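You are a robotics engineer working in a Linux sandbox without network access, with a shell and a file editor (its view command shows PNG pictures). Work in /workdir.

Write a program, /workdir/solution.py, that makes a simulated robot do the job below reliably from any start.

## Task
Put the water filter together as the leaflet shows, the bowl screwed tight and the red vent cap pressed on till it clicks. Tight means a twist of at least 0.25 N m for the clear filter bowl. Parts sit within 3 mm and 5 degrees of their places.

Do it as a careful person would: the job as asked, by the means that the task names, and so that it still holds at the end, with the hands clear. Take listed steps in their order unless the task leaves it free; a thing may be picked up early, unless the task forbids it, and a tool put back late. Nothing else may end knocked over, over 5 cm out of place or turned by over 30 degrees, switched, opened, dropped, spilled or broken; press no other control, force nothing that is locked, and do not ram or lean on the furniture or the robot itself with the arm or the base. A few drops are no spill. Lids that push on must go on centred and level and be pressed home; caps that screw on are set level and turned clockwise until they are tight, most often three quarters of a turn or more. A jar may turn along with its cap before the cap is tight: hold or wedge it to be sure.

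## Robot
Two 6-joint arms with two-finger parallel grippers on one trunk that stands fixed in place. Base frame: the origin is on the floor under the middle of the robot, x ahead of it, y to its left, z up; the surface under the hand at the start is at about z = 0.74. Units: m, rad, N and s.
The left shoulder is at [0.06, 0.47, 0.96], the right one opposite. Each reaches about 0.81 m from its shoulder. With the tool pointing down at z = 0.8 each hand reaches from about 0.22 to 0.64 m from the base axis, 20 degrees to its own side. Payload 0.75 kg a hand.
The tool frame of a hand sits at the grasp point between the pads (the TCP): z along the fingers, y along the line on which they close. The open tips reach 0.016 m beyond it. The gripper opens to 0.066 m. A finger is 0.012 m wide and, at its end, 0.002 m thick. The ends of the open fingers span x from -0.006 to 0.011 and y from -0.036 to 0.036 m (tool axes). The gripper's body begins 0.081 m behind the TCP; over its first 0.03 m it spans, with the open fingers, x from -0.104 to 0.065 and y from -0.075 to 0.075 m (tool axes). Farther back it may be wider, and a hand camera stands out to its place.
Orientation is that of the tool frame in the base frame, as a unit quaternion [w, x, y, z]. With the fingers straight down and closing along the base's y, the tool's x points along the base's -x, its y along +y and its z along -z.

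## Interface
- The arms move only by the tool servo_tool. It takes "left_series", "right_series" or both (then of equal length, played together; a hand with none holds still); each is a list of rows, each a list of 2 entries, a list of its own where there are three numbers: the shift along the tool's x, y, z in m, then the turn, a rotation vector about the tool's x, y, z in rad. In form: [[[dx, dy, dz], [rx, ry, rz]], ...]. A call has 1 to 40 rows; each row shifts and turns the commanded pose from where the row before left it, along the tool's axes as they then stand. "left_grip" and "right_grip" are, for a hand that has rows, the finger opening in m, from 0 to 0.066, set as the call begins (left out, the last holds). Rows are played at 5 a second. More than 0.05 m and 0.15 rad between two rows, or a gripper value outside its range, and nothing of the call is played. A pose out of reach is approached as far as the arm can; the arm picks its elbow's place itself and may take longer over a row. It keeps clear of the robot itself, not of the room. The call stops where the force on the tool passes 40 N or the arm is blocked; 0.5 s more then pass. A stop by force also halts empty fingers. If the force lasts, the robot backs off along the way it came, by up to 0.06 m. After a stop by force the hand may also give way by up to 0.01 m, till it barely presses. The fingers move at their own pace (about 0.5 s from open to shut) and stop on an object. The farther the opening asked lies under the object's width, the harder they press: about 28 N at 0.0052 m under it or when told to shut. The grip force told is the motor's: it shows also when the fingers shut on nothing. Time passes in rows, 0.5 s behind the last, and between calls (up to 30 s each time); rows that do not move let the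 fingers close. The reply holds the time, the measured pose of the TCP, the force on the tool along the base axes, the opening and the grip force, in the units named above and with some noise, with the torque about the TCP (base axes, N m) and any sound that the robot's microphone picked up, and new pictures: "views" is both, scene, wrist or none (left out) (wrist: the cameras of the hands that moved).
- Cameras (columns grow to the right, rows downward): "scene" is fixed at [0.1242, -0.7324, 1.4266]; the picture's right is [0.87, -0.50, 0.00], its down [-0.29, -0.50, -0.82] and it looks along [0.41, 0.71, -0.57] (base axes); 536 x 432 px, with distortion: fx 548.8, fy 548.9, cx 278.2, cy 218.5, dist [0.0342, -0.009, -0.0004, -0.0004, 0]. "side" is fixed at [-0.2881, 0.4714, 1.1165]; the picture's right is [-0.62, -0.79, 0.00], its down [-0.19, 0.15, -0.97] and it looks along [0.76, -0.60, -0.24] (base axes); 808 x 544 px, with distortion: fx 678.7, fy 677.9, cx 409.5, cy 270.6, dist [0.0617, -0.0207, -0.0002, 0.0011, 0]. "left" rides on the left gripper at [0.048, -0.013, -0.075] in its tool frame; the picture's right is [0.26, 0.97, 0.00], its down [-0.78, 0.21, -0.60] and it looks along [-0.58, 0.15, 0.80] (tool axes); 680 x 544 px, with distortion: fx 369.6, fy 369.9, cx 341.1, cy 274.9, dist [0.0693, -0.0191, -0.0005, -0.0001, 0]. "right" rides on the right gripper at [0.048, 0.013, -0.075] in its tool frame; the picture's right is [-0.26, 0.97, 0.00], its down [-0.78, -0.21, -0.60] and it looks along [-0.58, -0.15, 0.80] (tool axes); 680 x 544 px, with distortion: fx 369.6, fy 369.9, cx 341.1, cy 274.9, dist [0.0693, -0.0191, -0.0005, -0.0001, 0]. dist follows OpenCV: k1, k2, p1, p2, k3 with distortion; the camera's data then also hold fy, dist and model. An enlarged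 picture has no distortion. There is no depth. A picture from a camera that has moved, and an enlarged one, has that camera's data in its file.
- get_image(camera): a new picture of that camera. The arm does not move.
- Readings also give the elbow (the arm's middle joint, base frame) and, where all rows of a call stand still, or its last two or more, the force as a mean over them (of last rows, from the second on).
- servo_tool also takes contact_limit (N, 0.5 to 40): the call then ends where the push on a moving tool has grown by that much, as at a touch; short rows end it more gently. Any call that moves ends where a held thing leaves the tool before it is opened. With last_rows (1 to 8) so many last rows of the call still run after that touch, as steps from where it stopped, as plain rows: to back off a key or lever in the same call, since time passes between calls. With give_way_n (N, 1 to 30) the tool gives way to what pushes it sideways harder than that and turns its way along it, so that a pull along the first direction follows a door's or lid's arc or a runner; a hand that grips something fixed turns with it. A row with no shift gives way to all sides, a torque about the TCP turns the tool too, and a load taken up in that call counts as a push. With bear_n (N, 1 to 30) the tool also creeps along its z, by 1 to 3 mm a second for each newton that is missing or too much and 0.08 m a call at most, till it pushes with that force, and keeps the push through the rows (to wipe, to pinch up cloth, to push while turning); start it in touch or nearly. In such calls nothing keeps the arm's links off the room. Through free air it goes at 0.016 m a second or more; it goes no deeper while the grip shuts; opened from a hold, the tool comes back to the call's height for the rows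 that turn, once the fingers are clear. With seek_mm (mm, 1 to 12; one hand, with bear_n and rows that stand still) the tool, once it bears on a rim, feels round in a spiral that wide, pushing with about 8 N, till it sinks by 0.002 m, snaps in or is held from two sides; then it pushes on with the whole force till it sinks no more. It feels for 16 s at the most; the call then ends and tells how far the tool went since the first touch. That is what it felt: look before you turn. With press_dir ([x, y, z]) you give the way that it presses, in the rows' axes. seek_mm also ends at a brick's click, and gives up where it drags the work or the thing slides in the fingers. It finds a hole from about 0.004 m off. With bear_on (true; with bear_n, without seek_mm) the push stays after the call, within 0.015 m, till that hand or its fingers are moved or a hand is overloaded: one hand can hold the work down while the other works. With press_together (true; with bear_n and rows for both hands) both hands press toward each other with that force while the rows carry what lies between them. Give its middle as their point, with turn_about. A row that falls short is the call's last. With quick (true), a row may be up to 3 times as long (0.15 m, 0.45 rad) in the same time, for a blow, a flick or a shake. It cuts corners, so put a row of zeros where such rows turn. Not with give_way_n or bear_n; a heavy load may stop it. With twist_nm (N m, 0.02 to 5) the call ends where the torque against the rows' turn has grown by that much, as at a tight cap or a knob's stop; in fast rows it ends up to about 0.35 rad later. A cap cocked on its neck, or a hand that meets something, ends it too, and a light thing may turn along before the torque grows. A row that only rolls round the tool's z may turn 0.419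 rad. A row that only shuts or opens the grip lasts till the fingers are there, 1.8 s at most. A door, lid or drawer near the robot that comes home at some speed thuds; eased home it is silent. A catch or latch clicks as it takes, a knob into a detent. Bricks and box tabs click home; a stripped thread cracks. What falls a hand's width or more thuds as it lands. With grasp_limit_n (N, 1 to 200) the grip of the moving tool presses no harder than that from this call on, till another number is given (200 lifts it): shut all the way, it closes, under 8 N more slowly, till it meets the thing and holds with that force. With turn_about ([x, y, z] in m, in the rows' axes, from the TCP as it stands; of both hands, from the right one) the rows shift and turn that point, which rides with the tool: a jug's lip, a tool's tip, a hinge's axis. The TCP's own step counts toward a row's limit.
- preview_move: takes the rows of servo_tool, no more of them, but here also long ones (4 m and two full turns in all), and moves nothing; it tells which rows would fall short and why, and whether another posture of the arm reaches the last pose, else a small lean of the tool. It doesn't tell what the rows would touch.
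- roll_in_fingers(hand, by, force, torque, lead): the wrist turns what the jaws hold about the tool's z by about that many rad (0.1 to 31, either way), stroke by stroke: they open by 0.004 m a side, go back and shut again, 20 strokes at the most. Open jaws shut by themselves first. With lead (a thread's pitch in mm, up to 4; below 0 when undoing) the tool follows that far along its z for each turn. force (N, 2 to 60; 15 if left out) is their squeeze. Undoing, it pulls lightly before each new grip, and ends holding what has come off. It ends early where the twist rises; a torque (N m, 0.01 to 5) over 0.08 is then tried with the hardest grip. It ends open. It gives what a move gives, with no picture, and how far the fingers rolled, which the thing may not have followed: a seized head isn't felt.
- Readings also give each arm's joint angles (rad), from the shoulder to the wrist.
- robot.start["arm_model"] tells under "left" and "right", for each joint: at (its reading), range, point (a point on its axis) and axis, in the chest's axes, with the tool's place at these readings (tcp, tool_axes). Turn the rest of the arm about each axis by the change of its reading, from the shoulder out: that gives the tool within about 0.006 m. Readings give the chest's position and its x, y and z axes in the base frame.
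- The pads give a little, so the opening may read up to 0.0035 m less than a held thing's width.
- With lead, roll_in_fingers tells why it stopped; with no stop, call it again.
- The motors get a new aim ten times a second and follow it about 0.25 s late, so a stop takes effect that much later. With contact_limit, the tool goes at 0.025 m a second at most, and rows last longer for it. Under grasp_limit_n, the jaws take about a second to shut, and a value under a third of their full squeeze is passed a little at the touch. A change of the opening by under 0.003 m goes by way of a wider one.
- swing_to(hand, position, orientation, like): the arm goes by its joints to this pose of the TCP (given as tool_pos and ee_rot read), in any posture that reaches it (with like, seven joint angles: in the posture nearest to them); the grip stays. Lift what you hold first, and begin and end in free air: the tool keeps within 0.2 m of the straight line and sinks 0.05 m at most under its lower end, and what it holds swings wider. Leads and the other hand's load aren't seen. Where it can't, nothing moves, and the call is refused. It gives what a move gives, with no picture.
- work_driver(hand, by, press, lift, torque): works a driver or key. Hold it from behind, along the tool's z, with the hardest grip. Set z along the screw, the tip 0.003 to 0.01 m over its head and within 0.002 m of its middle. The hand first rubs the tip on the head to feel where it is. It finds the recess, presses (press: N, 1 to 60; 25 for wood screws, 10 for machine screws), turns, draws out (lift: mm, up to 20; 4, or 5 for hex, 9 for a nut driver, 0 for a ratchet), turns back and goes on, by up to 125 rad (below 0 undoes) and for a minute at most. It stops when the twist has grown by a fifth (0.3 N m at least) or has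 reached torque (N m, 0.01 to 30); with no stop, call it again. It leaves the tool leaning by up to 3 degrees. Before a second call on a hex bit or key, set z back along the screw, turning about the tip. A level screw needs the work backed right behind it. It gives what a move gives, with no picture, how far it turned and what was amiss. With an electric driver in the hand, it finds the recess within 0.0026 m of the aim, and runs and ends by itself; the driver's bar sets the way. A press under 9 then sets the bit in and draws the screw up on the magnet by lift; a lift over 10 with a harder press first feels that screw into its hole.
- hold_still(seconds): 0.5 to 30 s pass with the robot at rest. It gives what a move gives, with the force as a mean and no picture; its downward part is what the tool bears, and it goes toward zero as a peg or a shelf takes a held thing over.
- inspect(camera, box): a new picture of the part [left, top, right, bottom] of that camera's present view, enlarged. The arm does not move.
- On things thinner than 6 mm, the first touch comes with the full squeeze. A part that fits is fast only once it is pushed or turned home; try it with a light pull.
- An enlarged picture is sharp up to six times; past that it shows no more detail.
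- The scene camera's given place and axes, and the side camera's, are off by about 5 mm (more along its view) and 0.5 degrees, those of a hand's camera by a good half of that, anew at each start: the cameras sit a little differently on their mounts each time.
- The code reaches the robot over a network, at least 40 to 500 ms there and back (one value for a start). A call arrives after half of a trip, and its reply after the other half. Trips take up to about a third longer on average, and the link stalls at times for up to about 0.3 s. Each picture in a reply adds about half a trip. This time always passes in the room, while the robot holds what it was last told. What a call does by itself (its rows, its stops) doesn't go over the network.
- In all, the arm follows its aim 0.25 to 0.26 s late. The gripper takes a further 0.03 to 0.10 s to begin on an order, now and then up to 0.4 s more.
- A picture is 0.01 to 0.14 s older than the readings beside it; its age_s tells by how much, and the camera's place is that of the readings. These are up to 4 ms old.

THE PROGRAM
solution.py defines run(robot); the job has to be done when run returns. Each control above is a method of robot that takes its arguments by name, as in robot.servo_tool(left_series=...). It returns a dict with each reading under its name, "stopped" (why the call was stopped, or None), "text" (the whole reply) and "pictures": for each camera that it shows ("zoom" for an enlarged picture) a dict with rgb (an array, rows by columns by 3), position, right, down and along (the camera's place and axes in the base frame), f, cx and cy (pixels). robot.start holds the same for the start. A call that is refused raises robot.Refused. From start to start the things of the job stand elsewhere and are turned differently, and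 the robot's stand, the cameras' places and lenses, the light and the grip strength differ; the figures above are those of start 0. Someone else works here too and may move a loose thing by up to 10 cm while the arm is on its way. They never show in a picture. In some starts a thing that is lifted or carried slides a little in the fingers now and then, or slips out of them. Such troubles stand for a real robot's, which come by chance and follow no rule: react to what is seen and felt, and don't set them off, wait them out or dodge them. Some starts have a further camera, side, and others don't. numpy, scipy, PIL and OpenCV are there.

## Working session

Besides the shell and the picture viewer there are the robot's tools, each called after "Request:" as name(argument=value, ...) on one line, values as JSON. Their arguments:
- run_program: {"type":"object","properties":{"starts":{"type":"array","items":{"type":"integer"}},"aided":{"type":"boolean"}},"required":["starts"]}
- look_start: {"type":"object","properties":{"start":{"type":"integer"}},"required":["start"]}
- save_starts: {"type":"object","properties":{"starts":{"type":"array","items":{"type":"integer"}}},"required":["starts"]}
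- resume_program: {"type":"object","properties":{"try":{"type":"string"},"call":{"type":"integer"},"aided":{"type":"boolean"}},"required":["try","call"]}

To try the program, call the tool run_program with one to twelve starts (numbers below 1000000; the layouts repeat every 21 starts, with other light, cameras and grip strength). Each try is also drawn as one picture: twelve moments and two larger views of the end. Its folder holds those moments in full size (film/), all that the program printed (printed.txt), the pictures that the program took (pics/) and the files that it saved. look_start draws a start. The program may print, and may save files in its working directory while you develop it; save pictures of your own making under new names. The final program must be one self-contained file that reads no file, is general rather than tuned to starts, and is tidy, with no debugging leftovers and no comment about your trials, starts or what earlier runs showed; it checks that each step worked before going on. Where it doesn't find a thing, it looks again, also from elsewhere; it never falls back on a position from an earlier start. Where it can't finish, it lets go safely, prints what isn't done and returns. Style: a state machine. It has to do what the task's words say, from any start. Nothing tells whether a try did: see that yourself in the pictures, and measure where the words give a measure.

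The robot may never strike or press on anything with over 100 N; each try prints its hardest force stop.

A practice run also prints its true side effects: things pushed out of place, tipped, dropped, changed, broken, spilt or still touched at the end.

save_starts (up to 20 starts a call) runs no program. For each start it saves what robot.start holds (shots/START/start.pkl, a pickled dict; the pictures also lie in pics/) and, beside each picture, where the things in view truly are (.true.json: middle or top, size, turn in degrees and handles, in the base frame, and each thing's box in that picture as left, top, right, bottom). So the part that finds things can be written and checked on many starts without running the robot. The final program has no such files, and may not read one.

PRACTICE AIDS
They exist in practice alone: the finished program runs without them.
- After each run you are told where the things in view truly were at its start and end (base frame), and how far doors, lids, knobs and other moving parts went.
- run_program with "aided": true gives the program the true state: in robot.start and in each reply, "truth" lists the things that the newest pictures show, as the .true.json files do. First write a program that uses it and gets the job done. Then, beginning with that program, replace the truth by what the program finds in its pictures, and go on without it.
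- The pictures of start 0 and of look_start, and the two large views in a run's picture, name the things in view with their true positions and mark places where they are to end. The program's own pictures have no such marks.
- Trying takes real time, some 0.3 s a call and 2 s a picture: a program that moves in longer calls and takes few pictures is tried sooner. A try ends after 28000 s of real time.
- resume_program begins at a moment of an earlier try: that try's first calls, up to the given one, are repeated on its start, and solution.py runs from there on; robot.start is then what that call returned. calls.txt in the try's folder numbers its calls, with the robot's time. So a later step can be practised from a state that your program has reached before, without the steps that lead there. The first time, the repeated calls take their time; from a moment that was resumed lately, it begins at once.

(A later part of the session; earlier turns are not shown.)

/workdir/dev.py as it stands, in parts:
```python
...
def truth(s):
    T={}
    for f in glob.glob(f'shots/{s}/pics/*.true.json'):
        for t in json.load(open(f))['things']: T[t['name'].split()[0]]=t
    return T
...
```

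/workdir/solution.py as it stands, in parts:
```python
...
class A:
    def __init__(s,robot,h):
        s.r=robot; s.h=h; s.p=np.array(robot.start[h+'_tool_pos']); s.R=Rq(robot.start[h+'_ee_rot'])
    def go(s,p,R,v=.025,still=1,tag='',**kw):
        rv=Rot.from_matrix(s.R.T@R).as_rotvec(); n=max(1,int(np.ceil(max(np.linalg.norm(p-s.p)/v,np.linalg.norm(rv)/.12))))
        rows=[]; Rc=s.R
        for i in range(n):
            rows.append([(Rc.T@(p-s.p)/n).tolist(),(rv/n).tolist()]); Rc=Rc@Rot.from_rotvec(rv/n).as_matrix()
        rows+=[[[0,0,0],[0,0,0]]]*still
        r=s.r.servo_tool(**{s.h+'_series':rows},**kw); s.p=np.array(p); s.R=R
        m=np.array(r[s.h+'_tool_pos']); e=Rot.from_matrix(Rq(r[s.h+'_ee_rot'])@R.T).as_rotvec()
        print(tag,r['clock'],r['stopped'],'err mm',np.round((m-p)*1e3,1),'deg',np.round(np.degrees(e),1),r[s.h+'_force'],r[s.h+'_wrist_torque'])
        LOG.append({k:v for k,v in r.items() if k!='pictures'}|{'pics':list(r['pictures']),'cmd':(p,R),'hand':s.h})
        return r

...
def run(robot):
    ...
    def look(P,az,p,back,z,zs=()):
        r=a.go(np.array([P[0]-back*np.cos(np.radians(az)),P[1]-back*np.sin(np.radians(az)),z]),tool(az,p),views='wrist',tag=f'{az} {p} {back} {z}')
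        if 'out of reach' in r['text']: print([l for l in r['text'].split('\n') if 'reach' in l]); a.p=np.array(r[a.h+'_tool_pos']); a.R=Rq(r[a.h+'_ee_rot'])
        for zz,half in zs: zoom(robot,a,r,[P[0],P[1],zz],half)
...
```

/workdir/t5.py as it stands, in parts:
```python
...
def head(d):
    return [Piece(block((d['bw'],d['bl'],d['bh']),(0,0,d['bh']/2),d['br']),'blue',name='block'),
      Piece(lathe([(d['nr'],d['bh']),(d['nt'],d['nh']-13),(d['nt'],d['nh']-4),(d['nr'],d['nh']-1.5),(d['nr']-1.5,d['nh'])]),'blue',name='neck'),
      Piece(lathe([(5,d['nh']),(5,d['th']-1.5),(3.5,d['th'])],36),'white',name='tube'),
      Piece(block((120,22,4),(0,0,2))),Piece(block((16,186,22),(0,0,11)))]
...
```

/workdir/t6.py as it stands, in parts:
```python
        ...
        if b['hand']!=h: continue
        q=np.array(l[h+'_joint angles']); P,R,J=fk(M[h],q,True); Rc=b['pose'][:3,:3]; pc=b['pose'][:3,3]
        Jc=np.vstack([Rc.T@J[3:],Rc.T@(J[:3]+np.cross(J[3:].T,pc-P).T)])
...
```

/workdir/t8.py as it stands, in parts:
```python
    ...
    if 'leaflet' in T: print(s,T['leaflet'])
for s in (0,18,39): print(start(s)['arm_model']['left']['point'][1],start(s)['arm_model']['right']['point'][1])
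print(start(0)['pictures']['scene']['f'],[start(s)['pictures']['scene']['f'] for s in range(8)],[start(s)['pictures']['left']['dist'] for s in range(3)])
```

```bash
cd /workdir
cat > src/1_base.py <<'E'
"""Assemble the water filter: seal ring, yellow and green cartridge, bowl, vent cap.

Outlines of the parts are fitted to the pictures. Every fit refines one joint estimate of where
the parts are and of how far the arms and cameras lie from their readings. A state machine picks
each part with a leaning hand, aligns it over the filter head, fits it and checks the result.
"""
from dataclasses import dataclass

import cv2
import numpy as np
from scipy.spatial import ConvexHull
from scipy.spatial.transform import Rotation

MM = 0.001
DEG = np.pi / 180
UP = np.array([0.0, 0.0, 1.0])
TABLE_Z = 0.74
WIDE_OPEN = 0.066
HANDS = ("left", "right")


# ---------------------------------------------------------------- geometry

def norm(vector):
    return float(np.linalg.norm(vector))


def unit(vector):
    return np.asarray(vector, float) / max(norm(vector), 1e-12)


def wrap(angle):
    return (angle + np.pi) % (2 * np.pi) - np.pi


def ramp(value, low, high):
    return np.clip((value - low) / (high - low), 0.0, 1.0)


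def heading(azimuth):
    return np.array([np.cos(azimuth), np.sin(azimuth), 0.0])


def turn(vector):
    return cv2.Rodrigues(np.asarray(vector, float))[0]


def turn_vector(matrix):
    return Rotation.from_matrix(matrix).as_rotvec()


def turn_between(first, second):
    """The shortest rotation that takes one unit vector to another."""
    axis = np.cross(first, second)
    return turn(unit(axis) * np.arctan2(norm(axis), first @ second))


def pose(rotation=None, position=(0.0, 0.0, 0.0)):
    result = np.eye(4)
    if rotation is not None:
        result[:3, :3] = rotation
    result[:3, 3] = position
    return result


def nudge(vector):
    """The pose given by a rotation vector followed by a shift."""
    return pose(turn(vector[:3]), vector[3:6])


def about(point, rotation):
    return pose(rotation, point - rotation @ point)


def shifted(frame, shift):
    return pose(frame[:3, :3], frame[:3, 3] + shift)


def inverse(frame):
    return pose(frame[:3, :3].T, -frame[:3, :3].T @ frame[:3, 3])


def apply(frame, points):
    return points @ frame[:3, :3].T + frame[:3, 3]


def tilt_of(frame):
    return float(np.arccos(np.clip(frame[2, 2], -1.0, 1.0)))


def lathe(profile, count=60):
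    """Points of a round body, from (radius, height) pairs in mm."""
    angle = np.linspace(0, 2 * np.pi, count, endpoint=False)
    return MM * np.concatenate([np.column_stack([r * np.cos(angle), r * np.sin(angle), np.full(count, z)])
                                for r, z in profile])


def block(size, middle, radius=0.0):
    """Points of a box with rounded edges, from sizes in mm."""
    ball = np.zeros((1, 3))
    if radius:
        ball = radius * lathe([(np.cos(e), np.sin(e)) for e in np.linspace(-1.5, 1.5, 7)], 12)
    signs = np.array([[x, y, z] for x in (-1, 1) for y in (-1, 1) for z in (-1, 1)])
    corners = MM * (signs * (np.array(size) / 2 - radius) + middle)
    return (corners[:, None] + ball).reshape(-1, 3)


# ---------------------------------------------------------------- shapes

class Piece:
    """A convex piece of a thing. Its colour lies inside its outline, or outside if it is a hole."""

    def __init__(self, points, colour=None, hole=False, solid=True):
        self.points, self.colour, self.hole = points, colour, hole
        self.planes = None
        if solid and not hole:
            self.planes = np.unique(ConvexHull(points).equations.round(7), axis=0)

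    def hides(self, eye, points):
        """Whether the piece lies between the eye and each point, all in its own frame."""
        start = self.planes[:, :3] @ eye + self.planes[:, 3] + 0.4 * MM
        rate = (points - eye) @ self.planes[:, :3].T
        crossing = -start / np.where(np.abs(rate) < 1e-12, 1e-12, rate)
        enters = np.where(rate < 0, crossing, 0.0).max(1)
        leaves = np.where(rate >= 0, crossing, 1.0).min(1)
        return enters < np.minimum(leaves, 1.0)


@dataclass
class Shape:
    """A thing that stands on its origin, with z up its axis."""
    title: str
    colour: str
    radius: float
    height: float
    pieces: list


def cartridge(title, colour, height):
    profile = [(20.75, 0), (22, 1.25), (22, height - 1.25), (20.75, height)]
    return Shape(title, colour, 22 * MM, height * MM, [Piece(lathe(profile), colour)])


def finger(side, opening, whole):
    """The tip of a finger in the tool frame, or all of it."""
    sections = [(16.5, -1.6, 8.4, 0.0, 1.7), (-12.0, -11.3, 14.8, 2.5, 11.8)]
    if whole:
        sections += [(-45.0, -23.0, 23.0, 2.5, 24.0), (-68.0, -23.0, 23.0, 2.5, 28.0)]
    return MM * np.array([[x, side * (opening / MM / 2 + y), z] for z, x0, x1, y0, y1 in sections
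                          for x in (x0, x1) for y in (y0, y1)])


BLOCK_TOP = 29.4 * MM
NECK_TOP = 52.6 * MM
TUBE_TOP = 136.7 * MM
GLASS_TOP = 108.4 * MM
LEAFLET_WIDTH, LEAFLET_LEAN = 0.42, 0.152

SHAPES = {
    "head": Shape("filter head", "blue", 62 * MM, TUBE_TOP, [
        Piece(block((74.4, 99.3, 29.4), (0, 0, 14.7), 3.6), "blue"),
        Piece(lathe([(24.8, 29.4), (25.25, 40), (25.25, 50.4), (23.5, 52.6)]), "blue"),
        Piece(lathe([(5.03, 52.6), (5.03, 135.1), (3.4, 136.7)], 36), "white"),
        Piece(block((122, 24, 4), (0, 0, 2))),
        Piece(block((14, 186, 16), (0, 0, 13)))]),
    "ring": Shape("black seal ring", "black", 29.5 * MM, 8 * MM, [
        Piece(lathe([(29.2, 0), (29.46, 0.3), (29.46, 7.6), (29.2, 7.9)]), "black", solid=False),
        Piece(lathe([(25.76, 0.4)]), "black", hole=True),
        Piece(lathe([(25.76, 7.5)]), "black", hole=True)]),
    "yellow": cartridge("yellow softener cartridge", "yellow", 48),
    "green": cartridge("green carbon cartridge", "green", 32),
    "bowl": Shape("clear filter bowl", "blue", 29.3 * MM, 118.5 * MM, [
        Piece(lathe([(29.7, 0), (30.05, 1), (30.05, 14), (29.7, 15.1)]), "blue"),
        Piece(lathe([(29.2, 15.1)]), "blue", hole=True),
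        Piece(lathe([(29.2, 15.1), (29.2, 105.8), (26.6, 108.4)]), "glass"),
        Piece(lathe([(4.2, 108.4), (4.2, 117.8), (3.5, 118.5)], 36), "steel")]),
    "cap": Shape("red vent cap", "red", 9.2 * MM, 17 * MM, [
        Piece(lathe([(9.0, 0), (9.25, 1), (9.25, 12.5), (9.0, 14.5), (7.5, 16.8)], 48), "red")]),
    "leaflet": Shape("leaflet", "white", 0.21, 0.265, [
        Piece(MM * np.array([[x, y, z] for y in (-210, 210) for x, z in ((0, 0), (4, 0), (152, 265), (156, 265))]))]),
}
PARTS = ("ring", "yellow", "green", "bowl", "cap")
E
cat > src/2_vision.py <<'E'


# ---------------------------------------------------------------- pictures

TABLE_TINT = np.array([0.07, -0.13])
WORK_AREA = (0.22, 0.80, -0.56, 0.56)


def sample(image, pixels):
    grid = np.ascontiguousarray(pixels.reshape(len(pixels), -1, 2), np.float32)
    values = cv2.remap(image, grid, None, cv2.INTER_LINEAR, borderMode=cv2.BORDER_REPLICATE)
    return values.reshape(pixels.shape[:-1] + image.shape[2:])


def table_grid(step, area=WORK_AREA):
    x, y = np.meshgrid(np.arange(area[0], area[1], step), np.arange(area[2], area[3], step), indexing="ij")
    return np.column_stack([x.ravel(), y.ravel(), np.full(x.size, TABLE_Z)])


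class View:
    """A picture with its camera, and the camera's colour cast taken out."""

    def __init__(self, camera, picture, cast=None):
        self.camera = camera
        self.rgb = np.asarray(picture["rgb"], np.float32)
        self.size = np.array(self.rgb.shape[1::-1])
        u, _, vt = np.linalg.svd(np.column_stack([picture[key] for key in ("right", "down", "along")]))
        self.read_pose = pose(u @ vt, picture["position"])
        self.focal = np.array([picture["f"], picture.get("fy", picture["f"])], float)
        self.centre = np.array([picture["cx"], picture["cy"]], float)
        self.dist = np.asarray(picture.get("dist", np.zeros(5)), float)
        self.white = max(float(np.percentile(self.rgb[::4, ::4].max(2), 80)), 60.0)
        self.maps = {}
        self.cast = np.zeros(2)
        self.cast = self.table_cast() if cast is None else cast

    def table_cast(self):
        pixels = self.pixels(apply(inverse(self.read_pose), table_grid(0.01, (0.28, 0.58, -0.4, 0.4))))
        colours = sample(self.rgb, pixels)[self.contains(pixels)]
        colours = colours[colours.max(1) > 0.55 * self.white]
        if len(colours) < 50:
            return np.zeros(2)
        return np.clip(np.median(np.column_stack(self.tint(colours)), axis=0) - TABLE_TINT, -0.12, 0.12)

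    def pixels(self, points):
        """Project points that are given in the camera's frame."""
        depth = np.maximum(points[..., 2], 0.005)
        x, y = points[..., 0] / depth, points[..., 1] / depth
        k1, k2, p1, p2, k3 = self.dist
        r2 = np.minimum(x * x + y * y, 2.0)
        scale = 1 + r2 * (k1 + r2 * (k2 + r2 * k3))
        u = x * scale + 2 * p1 * x * y + p2 * (r2 + 2 * x * x)
        v = y * scale + p1 * (r2 + 2 * y * y) + 2 * p2 * x * y
        return np.stack([u, v], -1) * self.focal + self.centre

    def contains(self, pixels, margin=0.0):
        return ((pixels >= margin) & (pixels <= self.size - 1 - margin)).all(-1)

    def tint(self, rgb):
        """Red and blue against green, as logarithms."""
        logs = np.log(np.maximum(rgb, 0.0) + 6.0)
        return logs[..., 0] - logs[..., 1] - self.cast[0], logs[..., 2] - logs[..., 1] - self.cast[1]

    def likeness(self, colour, rgb):
        red, blue = self.tint(rgb)
        light = rgb.max(-1) / self.white
        if colour == "blue":
            return ramp(blue - 0.5 * red, 0.17, 0.31)
        if colour == "yellow":
            return ramp(-blue, 0.35, 0.6) * ramp(red, -0.05, 0.1) * ramp(-red, -0.7, -0.5)
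        if colour == "green":
            return ramp(-red - np.maximum(blue, 0), 0.1, 0.25) * ramp(-blue, -0.1, 0.0)
        if colour == "red":
            return ramp(red, 0.36, 0.58) * ramp(blue, -0.7, -0.5)
        if colour == "table":
            return ramp(-np.hypot(red - TABLE_TINT[0], blue - TABLE_TINT[1]), -0.095, -0.05)
        grey = ramp(-np.hypot(red, blue), -0.45, -0.3)
        if colour == "black":
            return ramp(-light, -0.42, -0.3) * grey
        return ramp(light, 0.35, 0.5) * grey

    def colour_map(self, colour):
        if colour not in self.maps:
            smooth = cv2.GaussianBlur(self.rgb, (0, 0), 2.0 if colour == "table" else 0.6)
            self.maps[colour] = self.likeness(colour, smooth).astype(np.float32)
        return self.maps[colour]


@dataclass
class Outline:
    """Samples along the visible outline of a piece, with outward normals in the picture."""
    colour: str
    points: np.ndarray
    pixels: np.ndarray
    normals: np.ndarray


def hull(points):
    """The convex outline of points in a camera's frame: their order, and their directions."""
    flat = points[:, :2] / np.maximum(points[:, 2:], 0.005)
    order = cv2.convexHull((flat * 1000).astype(np.float32), returnPoints=False)[:, 0]
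    return order, flat[order]


def depth_within(polygon, flat):
    edge = np.roll(polygon, -1, 0) - polygon
    length = np.linalg.norm(edge, axis=1)
    real = length > 1e-6
    inward = np.column_stack([-edge[real, 1], edge[real, 0]]) / length[real, None]
    return (flat @ inward.T - (polygon[real] * inward).sum(1)).min(1)


def trace_piece(view, piece, placed):
    order, flat = hull(apply(placed, piece.points))
    order, flat = np.append(order, order[0]), np.vstack([flat, flat[:1]])
    along = np.append(0, np.cumsum(np.linalg.norm(np.diff(flat, axis=0), axis=1))) * view.focal[0]
    count = int(np.clip(along[-1] / 4.0, 30, 300))
    at = (np.arange(count) + 0.5) * along[-1] / count
    index = np.searchsorted(along, at) - 1
    share = (at - along[index]) / (along[index + 1] - along[index])
    step = piece.points[order[index + 1]] - piece.points[order[index]]
    points = piece.points[order[index]] + share[:, None] * step
    pixels = view.pixels(apply(placed, points))
    tangent = view.pixels(apply(placed, points + 0.01 * step)) - pixels
    tangent /= np.linalg.norm(tangent, axis=1, keepdims=True) + 1e-12
    return points, pixels, tangent[:, ::-1] * ([-1, 1] if piece.hole else [1, -1])


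def trace(view, pieces, placed, others=(), masks=()):
    """The visible outlines of pieces. Others are (piece, pose) pairs that may hide them; masks always do."""
    around = [(piece, placed) for piece in pieces] + list(others)
    hulls = [hull(apply(frame, piece.points))[1] for piece, frame in around]
    outlines = []
    for piece in pieces:
        if piece.colour is None or apply(placed, piece.points)[:, 2].min() < 0.01:
            continue
        points, pixels, normals = trace_piece(view, piece, placed)
        seen = apply(placed, points)
        flat = seen[:, :2] / seen[:, 2:]
        keep = view.contains(pixels, 5)
        for mask in masks:
            keep &= depth_within(mask, flat) * view.focal[0] < -3
        for (other, frame), polygon in zip(around, hulls):
            own = other in pieces
            if other is piece or not keep.any() or (other.colour == "glass" and not own and piece.colour == "yellow"):
                continue
            inside = depth_within(polygon, flat) * view.focal[0]
            if other.hole:
                if piece.hole and own:
                    keep &= inside > 0
            elif other.colour == piece.colour and not (own and piece.hole):
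                keep &= inside < -2
            elif other.planes is not None and (inside > 0).any():
                back = inverse(frame)
                keep &= ~other.hides(back[:3, 3], apply(back, seen))
        if keep.sum() >= 3:
            outlines.append(Outline(piece.colour, points[keep], pixels[keep], normals[keep]))
    return outlines


def find_edges(view, outline, reach):
    """For each sample, how far along its normal the colour ends, and how clearly."""
    step = max(0.5, reach / 16)
    span = int(reach / step) + int(np.ceil(4.0 / step)) + 1
    offsets = np.arange(-span, span + 1) * step
    normals = outline.normals[:, None, None]
    grid = (outline.pixels[:, None, None] + offsets[:, None, None] * normals
            + np.array([-1.3, 0, 1.3])[:, None] * normals[..., ::-1] * [1, -1])
    kernel = cv2.getGaussianKernel(9, max(0.7 / step, 0.6))
    profile = cv2.sepFilter2D(sample(view.rgb, grid).mean(2), -1, kernel, np.ones(1), borderType=cv2.BORDER_REPLICATE)
    slope = np.linalg.norm(np.gradient(profile, axis=1), axis=2) / step
    gap = max(round(2.5 / step), 1)
    if outline.colour == "glass":
        red, blue = view.tint(profile)
        quality = ramp(np.roll(blue - red, gap, 1) - np.roll(blue - red, -gap, 1), 0.005, 0.04) * slope / (slope + 2)
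        quality *= 1 - np.roll(view.likeness("blue", profile), gap, 1)
    elif outline.colour == "steel":
        quality = slope / (slope + 8)
    else:
        like = view.likeness(outline.colour, profile)
        beyond = np.roll(like, -gap, 1) * (0.4 if outline.colour == "white" else 1.0)
        quality = np.roll(like, gap, 1) * (1 - beyond) * slope / (slope + 4)
    quality *= (slope >= np.roll(slope, 1, 1)) & (slope > np.roll(slope, -1, 1)) & (np.abs(offsets) <= reach)
    best = (quality * np.exp(-0.7 * (offsets / reach) ** 2)).argmax(1).clip(1, len(offsets) - 2)
    rows = np.arange(len(best))
    before, peak, after = (slope[rows, best + k] for k in (-1, 0, 1))
    fraction = 0.5 * (before - after) / np.minimum(before - 2 * peak + after, -1e-6)
    weight = quality[rows, best]
    return offsets[best] + step * fraction.clip(-0.5, 0.5), np.where(weight > 0.2, weight, 0.0)


def best_shift(view, outlines, reach):
    """The shift in the picture that lays the outlines best round their colours."""
    steps = np.linspace(-reach, reach, 2 * int(min(reach / 1.5, 25)) + 1)
    shifts = np.stack(np.meshgrid(steps, steps), -1).reshape(-1, 1, 2)
    gap = max(steps[1] - steps[0], 2.0)
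    score = -0.5 * np.linalg.norm(shifts[:, 0], axis=1) / reach
    for outline in outlines:
        if outline.colour not in ("white", "glass", "steel"):
            image = view.colour_map(outline.colour)
            inner = sample(image, outline.pixels - gap * outline.normals + shifts)
            outer = sample(image, outline.pixels + gap * outline.normals + shifts)
            score += (inner * (1 - outer)).sum(1)
    return shifts[score.argmax(), 0]


@dataclass
class Fit:
    change: np.ndarray
    covariance: np.ndarray
    support: float
    count: int
    surprise: float


def slopes(function, at):
    value = function(at)
    return value, np.stack([(function(at + 1e-6 * e) - value) / 1e-6 for e in np.eye(len(at))], -1)


def fit_outline(view, outlines_at, placed, prior):
    """Refine a body's pose in the camera's frame. The change and its prior are in the body's frame."""
    change = np.zeros(6)
    outlines = outlines_at(placed)
    if sum(len(o.points) for o in outlines) < 12:
        return None
    points = np.concatenate([o.points for o in outlines])
    _, motion = slopes(lambda c: view.pixels(apply(placed @ nudge(c), points)), change)
    mean = motion.mean(0)
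    spread = np.sqrt(np.trace(mean @ prior @ mean.T))
    if spread > 2.5:
        shift = best_shift(view, outlines, min(3 * spread + 3, 150))
        change = prior @ mean.T @ np.linalg.solve(mean @ prior @ mean.T + np.eye(2), shift)
    widest = np.sqrt(np.einsum("nij,jk,nik->n", motion, prior, motion).max())
    size = np.ptp(np.concatenate([o.pixels for o in outlines]), axis=0).max()
    first = np.clip(min(2.5 * widest, 0.15 * size), 3, 30)
    information = np.linalg.inv(prior)
    for reach in np.append(np.geomspace(first, 2.5, 3 + int(first / 5)), 2.5):
        outlines = outlines_at(placed @ nudge(change))
        if not outlines:
            return None
        points, pixels, normals = (np.concatenate([getattr(o, key) for o in outlines])
                                   for key in ("points", "pixels", "normals"))
        offset, weight = np.concatenate([find_edges(view, o, reach) for o in outlines], axis=1)
        edges = pixels + offset[:, None] * normals
        miss, jacobian = slopes(lambda c: ((view.pixels(apply(placed @ nudge(c), points)) - edges) * normals).sum(1), change)
        step = np.zeros(6)
        for scale in np.geomspace(reach, max(reach / 3, 1.0), 6):
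            trust = weight / (1 + ((miss + jacobian @ step) / scale) ** 2) ** 2 / scale ** 2
            total = jacobian.T @ (jacobian * trust[:, None]) + information
            step = -np.linalg.solve(total, jacobian.T @ (trust * miss) + information @ change)
        change = change + step
    good = (weight > 0) & (np.abs(miss + jacobian @ step) < 1.3)
    plain = np.concatenate([np.full(len(o.points), o.colour not in ("glass", "steel")) for o in outlines])
    counted = good | plain if plain.sum() >= 12 else np.ones(len(good), bool)
    return Fit(change, np.linalg.inv(total), good.sum() / counted.sum(), int(good.sum()),
               float(np.sqrt(change @ information @ change)))
E
cat > src/3_scene.py <<'E'


# ---------------------------------------------------------------- what is where

ON_TABLE = np.array([0.001, 0.001, 1e-4, 0.008, 0.008, 0.0001])
IN_HAND = np.array([0.04, 0.04, 1e-4, 0.002, 0.002, 0.002])
FIT_NOISE = np.array([0.002, 0.002, 0.002, 0.00015, 0.00015, 0.00015])


class Scene:
    """One Gaussian estimate of the things' poses and of the errors of the arms and cameras.

    Each block of six numbers is a small rotation and shift, or six joint offsets.
    """

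    def __init__(self, arms):
        self.arms = arms
        sigmas = {}
        for hand in HANDS:
            sigmas[hand, "base"] = [0.010] * 3 + [0.006] * 3
            sigmas[hand, "joints"] = [0.012] * 3 + [0.03] * 3
            sigmas[hand, "mount"] = [0.015] * 3 + [0.003] * 3
            sigmas[hand, "fingers"] = [0.004] * 3 + [0.002, 0.002, 0.003]
        for camera in ("scene", "side"):
            sigmas[camera, "mount"] = [0.007] * 3 + [0.004, 0.004, 0.008]
        for name in SHAPES:
            sigmas[name] = ON_TABLE
        self.blocks = {key: np.arange(6 * i, 6 * i + 6) for i, key in enumerate(sigmas)}
        self.state = np.zeros(6 * len(sigmas))
        self.covariance = np.diag(np.concatenate(list(sigmas.values())) ** 2)
        self.anchors = {}

    def put(self, name, frame, sigma, parent=None):
        """Start a thing's estimate afresh: in the room, on another thing or in a hand."""
        index = self.blocks[name]
        self.anchors[name] = parent, frame
        self.state[index] = 0.0
        self.covariance[index, :] = self.covariance[:, index] = 0.0
        self.covariance[index, index] = np.square(sigma)

    def forget(self, name):
        self.anchors.pop(name, None)

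    def loosen(self, key, sigma):
        index = self.blocks[key]
        self.covariance[index, index] += np.square(sigma)

    def parent(self, name):
        return self.anchors[name][0]

    def local(self, name):
        return self.anchors[name][1] @ nudge(self.state[self.blocks[name]])

    def arm_error(self, hand, joints, state):
        error = about(np.array([0.5, 0.0, 0.8]), turn(state[self.blocks[hand, "base"]][:3]))
        error[:3, 3] += state[self.blocks[hand, "base"]][3:]
        _, points, axes = self.arms[hand].chain(joints)
        for point, axis, offset in zip(points, axes, state[self.blocks[hand, "joints"]]):
            error = error @ about(point, turn(axis * offset))
        return error

    def camera_pose(self, view, state=None):
        state = self.state if state is None else state
        mounted = view.read_pose @ nudge(state[self.blocks[view.camera, "mount"]])
        if view.camera in HANDS:
            return self.arm_error(view.camera, self.arms[view.camera].joints, state) @ mounted
        return mounted

    def tool_error(self, hand, state):
        camera = self.arms[hand].camera
        return (camera @ nudge(state[self.blocks[hand, "mount"]]) @ inverse(camera)
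                @ nudge(state[self.blocks[hand, "fingers"]]))

    def pose_of(self, name, state=None):
        """The true pose of a thing, or of a hand's tool."""
        state = self.state if state is None else state
        if name in HANDS:
            arm = self.arms[name]
            return self.arm_error(name, arm.joints, state) @ arm.tool @ self.tool_error(name, state)
        parent, frame = self.anchors[name]
        frame = frame @ nudge(state[self.blocks[name]])
        return frame if parent is None else self.pose_of(parent, state) @ frame

    def reading_for(self, hand, goal, near):
        """The joint angles that read so when the tool is truly at the goal, or None."""
        joints = near
        tool_error = inverse(self.tool_error(hand, self.state))
        for _ in range(3):
            joints = self.arms[hand].solve(inverse(self.arm_error(hand, joints, self.state)) @ goal @ tool_error, near)
        return joints

    def relative(self, view, name, state):
        """The pose of a thing in the frame of the camera that took the view."""
        hand = view.camera
        if hand in HANDS and (name == hand or (name not in HANDS and self.parent(name) == hand)):
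            tool = inverse(self.arms[hand].camera) @ nudge(state[self.blocks[hand, "fingers"]])
            return tool if name == hand else tool @ self.anchors[name][1] @ nudge(state[self.blocks[name]])
        return inverse(self.camera_pose(view, state)) @ self.pose_of(name, state)

    def involved(self, view, name):
        owners = {view.camera}
        while name is not None:
            owners.add(name)
            name = None if name in HANDS else self.parent(name)
        return np.concatenate([index for key, index in self.blocks.items() if key in owners or key[0] in owners])

    def finger_masks(self, view):
        if view.camera not in HANDS:
            return []
        tool = self.relative(view, view.camera, self.state)
        gap = self.arms[view.camera].opening
        return [hull(apply(tool, finger(side, gap, True)))[1] for side in (-1, 1)]

    def surroundings(self, view, name):
        others = []
        for other in self.anchors:
            if other != name:
                frame = self.relative(view, other, self.state)
                others += [(piece, frame) for piece in SHAPES[other].pieces
                           if apply(frame, piece.points)[:, 2].min() > 0.005]
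        return others

    def measure(self, view, name, pieces=None):
        """Fit a thing's outline in a view. Returns the fit, and what accept() needs, or None."""
        index = self.involved(view, name)
        placed = self.relative(view, name, self.state)
        back = inverse(placed)

        def moved(values):
            state = self.state.copy()
            state[index] = values
            step = back @ self.relative(view, name, state)
            skew = (step - step.T) / 2
            return np.array([skew[2, 1], skew[0, 2], skew[1, 0], *step[:3, 3]])

        pieces = pieces or SHAPES[name].pieces
        others, masks = [], []
        if name not in HANDS:
            others, masks = self.surroundings(view, name), self.finger_masks(view)
        if not trace(view, pieces, placed, others, masks):
            return None
        link = slopes(moved, self.state[index])[1]
        prior = link @ self.covariance[np.ix_(index, index)] @ link.T + np.diag(FIT_NOISE ** 2)
        if name not in HANDS and self.parent(name) != view.camera:
            shake = slopes(lambda c: apply(back @ nudge(c), placed[:3, 3]), np.zeros(6))[1]
            prior[3:, 3:] += shake @ np.diag([0.0008 ** 2] * 3 + [0.0002 ** 2] * 3) @ shake.T
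        fit = fit_outline(view, lambda frame: trace(view, pieces, frame, others, masks), placed, prior)
        return fit and (fit, self.covariance[:, index] @ link.T @ np.linalg.inv(prior), prior)

    def accept(self, fit, gain, prior):
        self.state += gain @ fit.change
        self.covariance -= gain @ (prior - fit.covariance) @ gain.T
        self.covariance = (self.covariance + self.covariance.T) / 2

    def observe(self, view, name, support=0.6, pieces=None):
        """Take in a view of a thing, if its outline is there as expected."""
        result = self.measure(view, name, pieces)
        if result and result[0].support >= support and result[0].count >= 14 and result[0].surprise < 5.5:
            self.accept(*result)
            return True
        return False

    def observe_fingers(self, view):
        tips = [Piece(finger(side, self.arms[view.camera].opening, False), "black") for side in (-1, 1)]
        return self.observe(view, view.camera, 0.35, tips)


def probe_points(name, places, eye):
    """For a thing stood at each place: points that show its colour, and points just clear of it."""
    shape = SHAPES[name]
    toward = (eye - places) * [1, 1, 0]
    toward /= np.linalg.norm(toward, axis=1, keepdims=True) + 1e-9
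    r, h = shape.radius / MM, shape.height / MM

    def arc(radius, height, first, last, count):
        return [(radius * np.cos(a), radius * np.sin(a), height) for a in np.linspace(first, last, count) * DEG]

    if name == "head":
        inner = arc(33, 26, 0, 330, 12) + arc(33, 8, -60, 60, 3) + arc(20, 48, -90, 90, 5)
        outer = arc(80, 0, -75, 75, 6) + arc(75, 30, 90, 270, 8)
    elif name == "ring":
        inner = arc(27.6, 4, 0, 340, 18)
        outer = arc(39, 0, -75, 75, 6) + arc(39, 8, 105, 255, 6) + arc(12, 4, 0, 300, 6)
    elif name == "bowl":
        inner = arc(29.5, 7, -70, 70, 9)
        outer = arc(38, 0, -90, 90, 7) + arc(29, 32, -50, 50, 5)
    else:
        inner = arc(0.7 * r, 0.2 * h, -90, 90, 5) + arc(0.7 * r, 0.85 * h, 0, 300, 6)
        outer = arc(r + 7, 0, -90, 90, 5) + arc(r + 7, h, 90, 270, 5)
    axes = np.stack([toward, np.cross(UP, toward), np.broadcast_to(UP, toward.shape)], 1)
    return [places[:, None] + MM * np.array(points) @ axes for points in (inner, outer)]


def likely_places(scene, view, name):
    """The places on the table where a view most looks like the thing standing upright."""
    image = view.colour_map(SHAPES[name].colour).copy()
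    covers = scene.finger_masks(view)
    for other in {"leaflet", "head"} & set(scene.anchors) - {name}:
        if other == "leaflet" or name == "bowl":
            frame = scene.relative(view, other, scene.state)
            covers += [hull(apply(frame, piece.points))[1] for piece in SHAPES[other].pieces]
    for polygon in covers:
        corners = view.pixels(np.column_stack([polygon, np.ones(len(polygon))]))
        cv2.fillConvexPoly(image, corners.clip(-30000, 30000).astype(np.int32), 0.0)
    camera = scene.camera_pose(view)
    places = table_grid(0.006 if name == "head" else 0.0035)
    places = places[view.contains(view.pixels(apply(inverse(camera), places)))]
    if not len(places):
        return []
    scores = []
    for some in np.array_split(places, len(places) // 10000 + 1):
        inner, outer = (view.pixels(apply(inverse(camera), points)) for points in probe_points(name, some, camera[:3, 3]))
        scores.append((sample(image, inner) * view.contains(inner)).mean(1) - sample(image, outer).mean(1))
    score = np.concatenate(scores)
    found = []
    while len(found) < 4 and score.max() > 0.3:
        found.append((float(score.max()), places[score.argmax()]))
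        score[np.linalg.norm(places - found[-1][1], axis=1) < 0.03] = 0.0
    return found


def stands_free(scene, name, place):
    """Whether a thing could stand at a place, given the leaflet and the head."""
    if "leaflet" in scene.anchors:
        x, y, _ = apply(inverse(scene.pose_of("leaflet")), place)
        if x > 0 and abs(y) < LEAFLET_WIDTH / 2:
            return False
    if name != "head" and "head" in scene.anchors:
        return norm(place - scene.pose_of("head")[:3, 3]) > 0.03 + SHAPES[name].radius
    return True


def find_upright(scene, views, name):
    """Look for a thing anywhere on the table, and take it into the scene if its outline fits."""
    scene.forget(name)
    trials = []
    for view in views:
        for score, place in likely_places(scene, view, name):
            if not stands_free(scene, name, place):
                continue
            for yaw in np.arange(-75, 90, 30) * DEG if name == "head" else [0.0]:
                sigma = np.array([1e-4, 1e-4, 0.25, 0.006, 0.006, 1e-4]) if name == "head" else ON_TABLE * [1, 1, 1, 0.4, 0.4, 1]
                scene.put(name, pose(turn(yaw * UP), place), sigma)
                result = scene.measure(view, name)
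                if result and result[0].support > 0.55 and result[0].count >= 14:
                    trials.append((result[0].support + score, view, scene.local(name), sigma))
                scene.forget(name)
    if not trials:
        return False
    _, view, frame, sigma = max(trials, key=lambda trial: trial[0])
    scene.put(name, frame, sigma)
    result = scene.measure(view, name)
    scene.loosen(name, [0, 0, 0, 0.05, 0.05, 0])
    scene.put(name, frame @ nudge(result[0].change * [0, 0, 1, 1, 1, 0]), sigma * [1, 1, 0.3, 6, 6, 1])
    return scene.observe(view, name, 0.5) or scene.forget(name) or False


def find_leaflet(scene, views):
    """Place the leaflet so that the table's colour ends at its foot and sides, in all views."""
    across = np.linspace(-0.2, 0.2, 15)
    slope = np.array([LEAFLET_LEAN, 0, SHAPES["leaflet"].height])
    face = np.array([share * slope + [0, y, 0] for share in (0.02, 0.05, 0.2, 0.5) for y in across])
    clear = np.array([[x, y, 0] for x in (-0.008, -0.02) for y in across]
                     + [share * slope + [0, y, 0] for share in (0.0, 0.05, 0.1, 0.2) for y in (-0.222, 0.222, -0.235, 0.235)])

    def scores(options):
        cos, sin = np.cos(options[:, 2:]), np.sin(options[:, 2:])
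        total = np.zeros(len(options))
        for view in views:
            back = inverse(scene.camera_pose(view))
            light = 1 - view.colour_map("black")
            image = (2 * view.colour_map("table") - 1) * light
            for points, sign in ((face, -1), (clear, 1)):
                x, y, z = points.T
                room = np.stack([options[:, :1] + cos * x - sin * y, options[:, 1:2] + sin * x + cos * y,
                                 np.broadcast_to(TABLE_Z + z, (len(options), len(z)))], -1)
                pixels = view.pixels(apply(back, room))
                total += sign * (sample(image, pixels) * view.contains(pixels)).mean(1)
        return total

    def lattice(*axes):
        return np.stack(np.meshgrid(*axes), -1).reshape(-1, 3)

    options = lattice(np.arange(0.42, 0.8, 0.015), np.arange(-0.5, 0.51, 0.04), np.arange(-72, 73, 6) * DEG)
    best = options[scores(options).argmax()]
    for size in (1.0, 0.4):
        steps = np.linspace(-size, size, 11)
        options = best + lattice(0.02 * steps, 0.05 * steps, 6 * DEG * steps)
        best = options[scores(options).argmax()]
    scene.put("leaflet", pose(turn(best[2] * UP), [best[0], best[1], TABLE_Z]), ON_TABLE)
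E
cat > src/4_arm.py <<'E'


# ---------------------------------------------------------------- the arms

def about_y(angle):
    c, s = np.cos(angle), np.sin(angle)
    return np.array([[c, 0, s], [0, 1, 0], [-s, 0, c]])


def about_z(angle):
    c, s = np.cos(angle), np.sin(angle)
    return np.array([[c, -s, 0], [s, c, 0], [0, 0, 1]])


def leaning(azimuth, lean):
    """The tool's orientation with level jaws, leaning from straight down toward an azimuth."""
    return about_z(azimuth) @ about_y(np.pi - lean)


class Arm:
    """Kinematics and motion of one arm, in the terms of its own readings.

    The joints are waist, shoulder, elbow, forearm roll, wrist pitch and tool roll.
    """

    REAL_JOINTS = [0, 1, 3, 4, 5, 6]
    LEVERS = np.array([0.6, 0.6, 0.45, 0.12, 0.2, 0.08])

    def __init__(self, robot, hand):
        self.robot, self.hand = robot, hand
        model = robot.start["arm_model"][hand]
        self.side = 1 if hand == "left" else -1
        self.signs = np.array([-self.side, 1, 1, -self.side, 1, -self.side])
        points = np.array(model["point"]) + robot.start["chest position"]
        self.shoulder = points[1]
        upper = points[3] - points[1]
        self.lengths = norm(upper), norm(points[5] - points[3]), norm(np.subtract(model["tcp"], model["point"][5]))
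        self.crook = np.arccos(unit(upper)[2]) * np.sign(upper[:2] @ (points[5] - points[1])[:2]) - model["at"][1]
        self.limits = np.sort(np.array(model["range"])[self.REAL_JOINTS] * self.signs[:, None], axis=1)
        self.lag = np.array([[-0.003, -0.018, -0.007, -0.003, -0.008, -0.003], [0.003, 0.005, 0.008, 0.003, 0.002, 0.003]])
        self.read(robot.start)
        self.command = self.tool
        self.direction = np.zeros(6, int)
        self.camera_poses = []

    def read(self, reply):
        w, x, y, z = reply[self.hand + "_ee_rot"]
        self.tool = pose(Rotation.from_quat([x, y, z, w]).as_matrix(), reply[self.hand + "_tool_pos"])
        self.opening = reply[self.hand + "_opening"]
        self.squeeze = reply[self.hand + "_grip_force"]
        self.force = np.array(reply[self.hand + "_force"])
        self.torque = np.array(reply[self.hand + "_wrist_torque"])
        self.joints = self.refine(np.array(reply[self.hand + "_joint angles"])[self.REAL_JOINTS] * self.signs, self.tool)

    def note_camera(self, view):
        """Average where the hand's camera is read to be in the tool frame."""
        self.camera_poses.append(inverse(self.tool) @ view.read_pose)
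        mean = np.mean(self.camera_poses, axis=0)
        u, _, vt = np.linalg.svd(mean[:3, :3])
        self.camera = pose(u @ vt, mean[:3, 3])

    def chain(self, joints):
        """The tool's pose, and a point on each joint's axis with its direction."""
        waist = about_z(joints[0])
        elbow = self.shoulder + self.lengths[0] * (waist @ about_y(joints[1] + self.crook))[:, 2]
        forearm = waist @ about_y(joints[1] + joints[2]) @ about_z(joints[3])
        wrist = elbow + self.lengths[1] * forearm[:, 2]
        tool = forearm @ about_y(joints[4]) @ about_z(joints[5])
        points = np.array([self.shoulder, self.shoulder, elbow, wrist, wrist, wrist])
        axes = np.array([UP, waist[:, 1], waist[:, 1], forearm[:, 2], forearm[:, 1], tool[:, 2]])
        return pose(tool, wrist + self.lengths[2] * tool[:, 2]), points, axes

    def jacobian(self, joints):
        tool, points, axes = self.chain(joints)
        return tool, np.vstack([np.cross(axes, tool[:3, 3] - points).T, axes.T])

    def refine(self, joints, goal):
        """Joint angles close to the given ones that put the tool at the goal."""
        weight = np.array([1, 1, 1, 0.2, 0.2, 0.2])
        for _ in range(4):
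            tool, jacobian = self.jacobian(joints)
            error = weight * np.append(goal[:3, 3] - tool[:3, 3], turn_vector(goal[:3, :3] @ tool[:3, :3].T))
            jacobian = jacobian * weight[:, None]
            joints = joints + np.linalg.solve(jacobian.T @ jacobian + 2e-4 * np.eye(6), jacobian.T @ error)
        return joints

    def stretch(self, goal):
        """How far the wrist is from the shoulder, as a share of the arm's length."""
        return norm(goal[:3, 3] - self.lengths[2] * goal[:3, 2] - self.shoulder) / sum(self.lengths[:2])

    def solve(self, goal, near=None):
        """Joint angles for a tool pose; of the two wrist postures, the one nearer to the given angles."""
        upper, fore, hand = self.lengths
        reach = goal[:3, 3] - hand * goal[:3, 2] - self.shoulder
        distance = np.clip(norm(reach), 0.05, upper + fore - 1e-4)
        waist = np.arctan2(reach[1], reach[0])
        slant = np.arctan2(norm(reach[:2]), reach[2])
        first = slant - np.arccos((upper ** 2 + distance ** 2 - fore ** 2) / (2 * upper * distance))
        second = slant + np.arccos(np.clip((fore ** 2 + distance ** 2 - upper ** 2) / (2 * fore * distance), -1, 1))
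        wrist = (about_z(waist) @ about_y(second)).T @ goal[:3, :3]
        options = []
        for sign in (1, -1):
            roll = np.arctan2(sign * wrist[1, 2], sign * wrist[0, 2])
            pitch = sign * np.arccos(np.clip(wrist[2, 2], -1, 1))
            rest = (about_z(roll) @ about_y(pitch)).T @ wrist
            shoulder = first - self.crook
            options.append(np.array([waist, shoulder, second - shoulder, roll, pitch, np.arctan2(rest[1, 0], rest[0, 0])]))
        near = np.zeros(6) if near is None else near
        return min(options, key=lambda q: np.abs(q - near)[[3, 5]].sum() + 10 * (self.margin(q) < 0))

    def margin(self, joints):
        return float(min((joints - self.limits[:, 0]).min(), (self.limits[:, 1] - joints).min()))

    def path(self, first, last, step):
        """Joint angles along which the grasp point goes straight and the wrist turns evenly."""
        start, end = self.chain(first)[0], self.chain(last)[0]
        count = max(norm(end[:3, 3] - start[:3, 3]) / step, np.abs(last - first).max() / min(8 * step, 0.16),
                    norm(turn_vector(start[:3, :3].T @ end[:3, :3])) / min(6 * step, 0.11), 1)
        path = []
        for share in np.linspace(0, 1, int(np.ceil(count)) + 1)[1:]:
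            joints = first + share * (last - first)
            for _ in range(3):
                tool, jacobian = self.jacobian(joints)
                error = start[:3, 3] + share * (end[:3, 3] - start[:3, 3]) - tool[:3, 3]
                joints[:3] += np.linalg.solve(jacobian[:3, :3].T @ jacobian[:3, :3] + 1e-3 * np.eye(3), jacobian[:3, :3].T @ error)
            path.append(joints)
        return path

    def play(self, commands, **options):
        """Send tool poses as rows. Returns the last reply; fell_short tells if they were not all played."""
        rows, poses = [], []
        current = self.command
        for target in commands:
            step = inverse(current) @ target
            vector = turn_vector(step[:3, :3])
            count = int(max(norm(step[:3, 3]) / 0.045, norm(vector) / 0.14)) + 1
            shift = (target[:3, 3] - current[:3, 3]) / count
            for _ in range(count):
                rows.append([(current[:3, :3].T @ shift).tolist(), (vector / count).tolist()])
                current = pose(current[:3, :3] @ turn(vector / count), current[:3, 3] + shift)
                poses.append(current)
        for first in range(0, len(rows), 40):
            reply = self.robot.servo_tool(**{self.hand + "_series": rows[first:first + 40]}, **options)
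            self.read(reply)
            self.command = poses[:first + 40][-1]
            self.fell_short = bool(reply["stopped"]) or "out of reach" in reply["text"]
            if self.fell_short:
                self.command = self.tool
                break
        return reply

    def follow(self, path, **options):
        """Move along joint angles, leading each joint by what its friction holds it back."""
        before, commands = self.joints, []
        start = before
        for joints in path:
            moving = np.abs(joints - before) * self.LEVERS > 0.15 * MM
            self.direction = np.where(moving, joints > before, self.direction).astype(int)
            before = np.where(moving, joints, before)
            aim = joints + self.lag[self.direction, np.arange(6)]
            commands.append(self.chain(aim)[0])
        reply = self.play(commands + commands[-1:], **options)
        self.aim, self.moved = aim, np.abs(path[-1] - start) * self.LEVERS > 0.15 * MM
        return reply

    def learn(self):
        """After a move through free air, note how far each joint stayed behind its aim."""
        if not self.fell_short:
            index = self.direction, np.arange(6)
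            behind = np.clip(self.aim - self.joints, -0.06, 0.06)
            self.lag[index] += 0.75 * self.moved * (behind - self.lag[index])

    def grip(self, opening, **options):
        return self.play([self.command] * 2, **{self.hand + "_grip": opening}, **options)
E
cat > t9.py <<'E'
from dev import *
import sys,time
exec(''.join(open(f).read() for f in sorted(glob.glob('src/[1-4]_*.py'))))
class R: pass
KEY=dict(ring='black',yellow='yellow',green='green',bowl='clear',cap='red')
for s in map(int,sys.argv[1:]):
    t0=time.time(); r=R(); r.start=start(s); arms={h:Arm(r,h) for h in HANDS}; sc=Scene(arms); T=truth(s)
    V={c:View(c,p) for c,p in r.start['pictures'].items()}; ok=''
    for h in HANDS: arms[h].note_camera(V[h]); ok+=str(int(sc.observe_fingers(V[h])))
    vs=[V[c] for c in ('scene','left','right')]
    find_leaflet(sc,vs); L=sc.pose_of('leaflet'); out='leaf %.3f %.3f %.0f'%(*apply(L,np.array([.0965,0,0]))[:2],np.arctan2(L[1,0],L[0,0])/DEG-90)
    for n in ('head',)+PARTS:
        if find_upright(sc,vs,n): out+=' '+n+''.join(str(int(sc.observe(v,n))) for v in vs)
        else: out+=' '+n+'---'
    if 'head' in sc.anchors: H=sc.pose_of('head'); out+=' H %.3f %.3f %.0f'%(H[0,3],H[1,3],np.arctan2(H[1,0],H[0,0])/DEG)
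    print(s,ok,out,'err',' '.join('%.0f'%(1e3*norm(sc.pose_of(n)[:2,3]-T[KEY[n]]['centre'][:2])) if n in sc.anchors else '-' for n in PARTS),'%.1fs'%(time.time()-t0),flush=True)
E
export OMP_NUM_THREADS=1; python3 t9.py $(seq 0 19) > tmp/o1 2>&1 & python3 t9.py $(seq 20 39) > tmp/o2 2>&1; wait; cat tmp/o1 tmp/o2
```

```text
0 11 leaf 0.766 -0.115 -81 head101 ring110 yellow111 green110 bowl101 cap110 H 0.523 -0.042 0 err 8 6 7 7 6 11.3s
1 11 leaf 0.758 -0.082 -95 head101 ring111 yellow101 green110 bowl101 cap110 H 0.514 -0.052 -0 err 6 7 5 7 6 8.4s
2 11 leaf 0.722 -0.088 -85 head101 ring110 yellow101 green111 bowl111 cap111 H 0.524 -0.052 0 err 4 4 3 4 3 10.0s
3 11 leaf 0.795 -0.078 -97 head101 ring101 yellow111 green110 bowl--- cap110 H 0.518 -0.049 -0 err 3 3 2 - 2 8.8s
4 11 leaf 0.813 0.101 -75 head101 ring101 yellow111 green110 bowl101 cap100 H 0.569 -0.001 -0 err 2 2 3 2 4 10.9s
5 11 leaf 0.737 -0.159 -98 head111 ring110 yellow101 green110 bowl101 cap110 H 0.518 -0.048 0 err 3 2 4 1 4 9.7s
6 11 leaf 0.797 0.010 -96 head101 ring111 yellow101 green101 bowl101 cap110 H 0.569 -0.100 -0 err 1 2 2 3 1 8.2s
7 11 leaf 0.768 0.087 -71 head101 ring110 yellow101 green110 bowl111 cap100 H 0.517 -0.049 0 err 5 2 6 4 5 8.4s
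8 11 leaf 0.784 -0.012 -91 head100 ring010 yellow111 green111 bowl101 cap110 H 0.520 0.003 0 err 4 4 4 3 3 7.5s
9 11 leaf 0.816 0.017 -92 head101 ring110 yellow101 green110 bowl101 cap110 H 0.565 0.047 -1 err 4 7 5 7 5 8.2s
10 11 leaf 0.777 -0.008 -95 head101 ring101 yellow110 green111 bowl111 cap010 H 0.518 -0.007 0 err 8 7 7 8 7 9.4s
11 11 leaf 0.690 -0.060 -98 head110 ring111 yellow101 green101 bowl101 cap110 H 0.518 0.050 -2 err 3 2 2 2 1 6.5s
12 11 leaf 0.783 -0.015 -99 head110 ring111 yellow101 green110 bowl101 cap101 H 0.521 0.050 0 err 0 2 1 2 1 8.2s
13 11 leaf 0.765 0.094 -90 head100 ring010 yellow111 green110 bowl101 cap100 H 0.521 0.147 -0 err 2 4 3 4 3 7.4s
14 11 leaf 0.676 -0.130 -98 head101 ring011 yellow110 green110 bowl101 cap110 H 0.519 -0.056 -0 err 5 5 4 6 4 7.1s
15 11 leaf 0.763 -0.022 -85 head101 ring101 yellow101 green111 bowl111 cap110 H 0.522 -0.050 0 err 2 3 2 2 1 7.8s
16 11 leaf 0.751 0.003 -100 head101 ring110 yellow101 green111 bowl111 cap110 H 0.518 0.057 1 err 7 4 5 4 6 7.7s
17 11 leaf 0.749 -0.088 -111 head110 ring001 yellow101 green110 bowl001 cap110 H 0.520 -0.055 0 err 6 4 1 8 2 6.1s
18 11 leaf 0.671 -0.428 -149 head101 ring100 yellow101 green100 bowl101 cap101 H 0.476 -0.263 -44 err 1 2 2 3 2 7.3s
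19 11 leaf 0.792 0.031 -101 head110 ring111 yellow111 green110 bowl101 cap110 H 0.524 0.051 0 err 3 5 5 5 5 9.7s
20 11 leaf 0.703 0.138 -91 head001 ring010 yellow101 green111 bowl101 cap110 H 0.523 0.049 -0 err 2 4 2 2 4 9.8s
21 11 leaf 0.754 -0.072 -82 head111 ring110 yellow111 green110 bowl101 cap110 H 0.519 -0.048 1 err 2 2 4 4 3 10.2s
22 11 leaf 0.767 -0.057 -94 head101 ring111 yellow101 green110 bowl101 cap110 H 0.520 -0.048 -0 err 2 1 4 1 3 9.4s
23 11 leaf 0.732 -0.103 -90 head101 ring110 yellow101 green111 bowl110 cap111 H 0.517 -0.054 -0 err 5 6 5 5 5 8.5s
24 11 leaf 0.801 -0.065 -97 head100 ring101 yellow111 green101 bowl101 cap110 H 0.522 -0.049 0 err 2 2 3 2 3 8.2s
25 11 leaf 0.825 0.116 -74 head100 ring001 yellow111 green010 bowl101 cap110 H 0.572 0.006 1 err 5 5 5 5 7 7.4s
26 11 leaf 0.728 -0.160 -96 head101 ring111 yellow101 green110 bowl101 cap110 H 0.519 -0.054 0 err 5 5 4 7 5 8.8s
27 11 leaf 0.793 0.015 -99 head101 ring111 yellow111 green101 bowl101 cap110 H 0.565 -0.100 0 err 6 6 5 6 5 7.9s
28 11 leaf 0.750 0.081 -74 head101 ring111 yellow111 green110 bowl110 cap010 H 0.518 -0.046 0 err 5 3 7 5 5 8.9s
29 11 leaf 0.792 -0.028 -91 head100 ring110 yellow111 green111 bowl101 cap110 H 0.520 -0.001 -0 err 2 2 1 2 2 8.4s
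30 11 leaf 0.839 0.015 -93 head101 ring110 yellow111 green111 bowl101 cap110 H 0.570 0.049 -1 err 3 4 4 4 3 8.8s
31 11 leaf 0.777 0.000 -93 head101 ring101 yellow110 green111 bowl101 cap111 H 0.525 -0.000 0 err 7 4 4 5 4 9.1s
32 11 leaf 0.678 -0.054 -98 head110 ring110 yellow101 green111 bowl110 cap110 H 0.520 0.049 0 err 1 1 1 1 1 7.2s
33 11 leaf 0.782 -0.020 -98 head110 ring111 yellow101 green110 bowl101 cap111 H 0.521 0.051 0 err 2 3 2 2 2 7.0s
34 11 leaf 0.777 0.083 -90 head110 ring110 yellow111 green110 bowl101 cap110 H 0.522 0.144 -1 err 6 6 7 7 7 6.9s
35 11 leaf 0.608 -0.136 -64 head--- ring101 yellow110 green010 bowl101 cap110 err 4 4 5 4 4 4.5s
36 11 leaf 0.773 -0.020 -80 head110 ring101 yellow101 green111 bowl101 cap110 H 0.520 -0.045 -0 err 4 4 5 5 9 9.1s
37 11 leaf 0.752 -0.002 -101 head101 ring110 yellow101 green111 bowl110 cap111 H 0.517 0.050 -0 err 2 4 2 3 3 8.0s
38 11 leaf 0.754 -0.084 -117 head100 ring101 yellow101 green110 bowl101 cap110 H 0.525 -0.055 -0 err 7 6 6 9 7 7.6s
39 11 leaf 0.678 -0.422 -148 head101 ring--- yellow100 green101 bowl101 cap101 H 0.475 -0.258 -46 err - 4 4 4 4 7.2s
```

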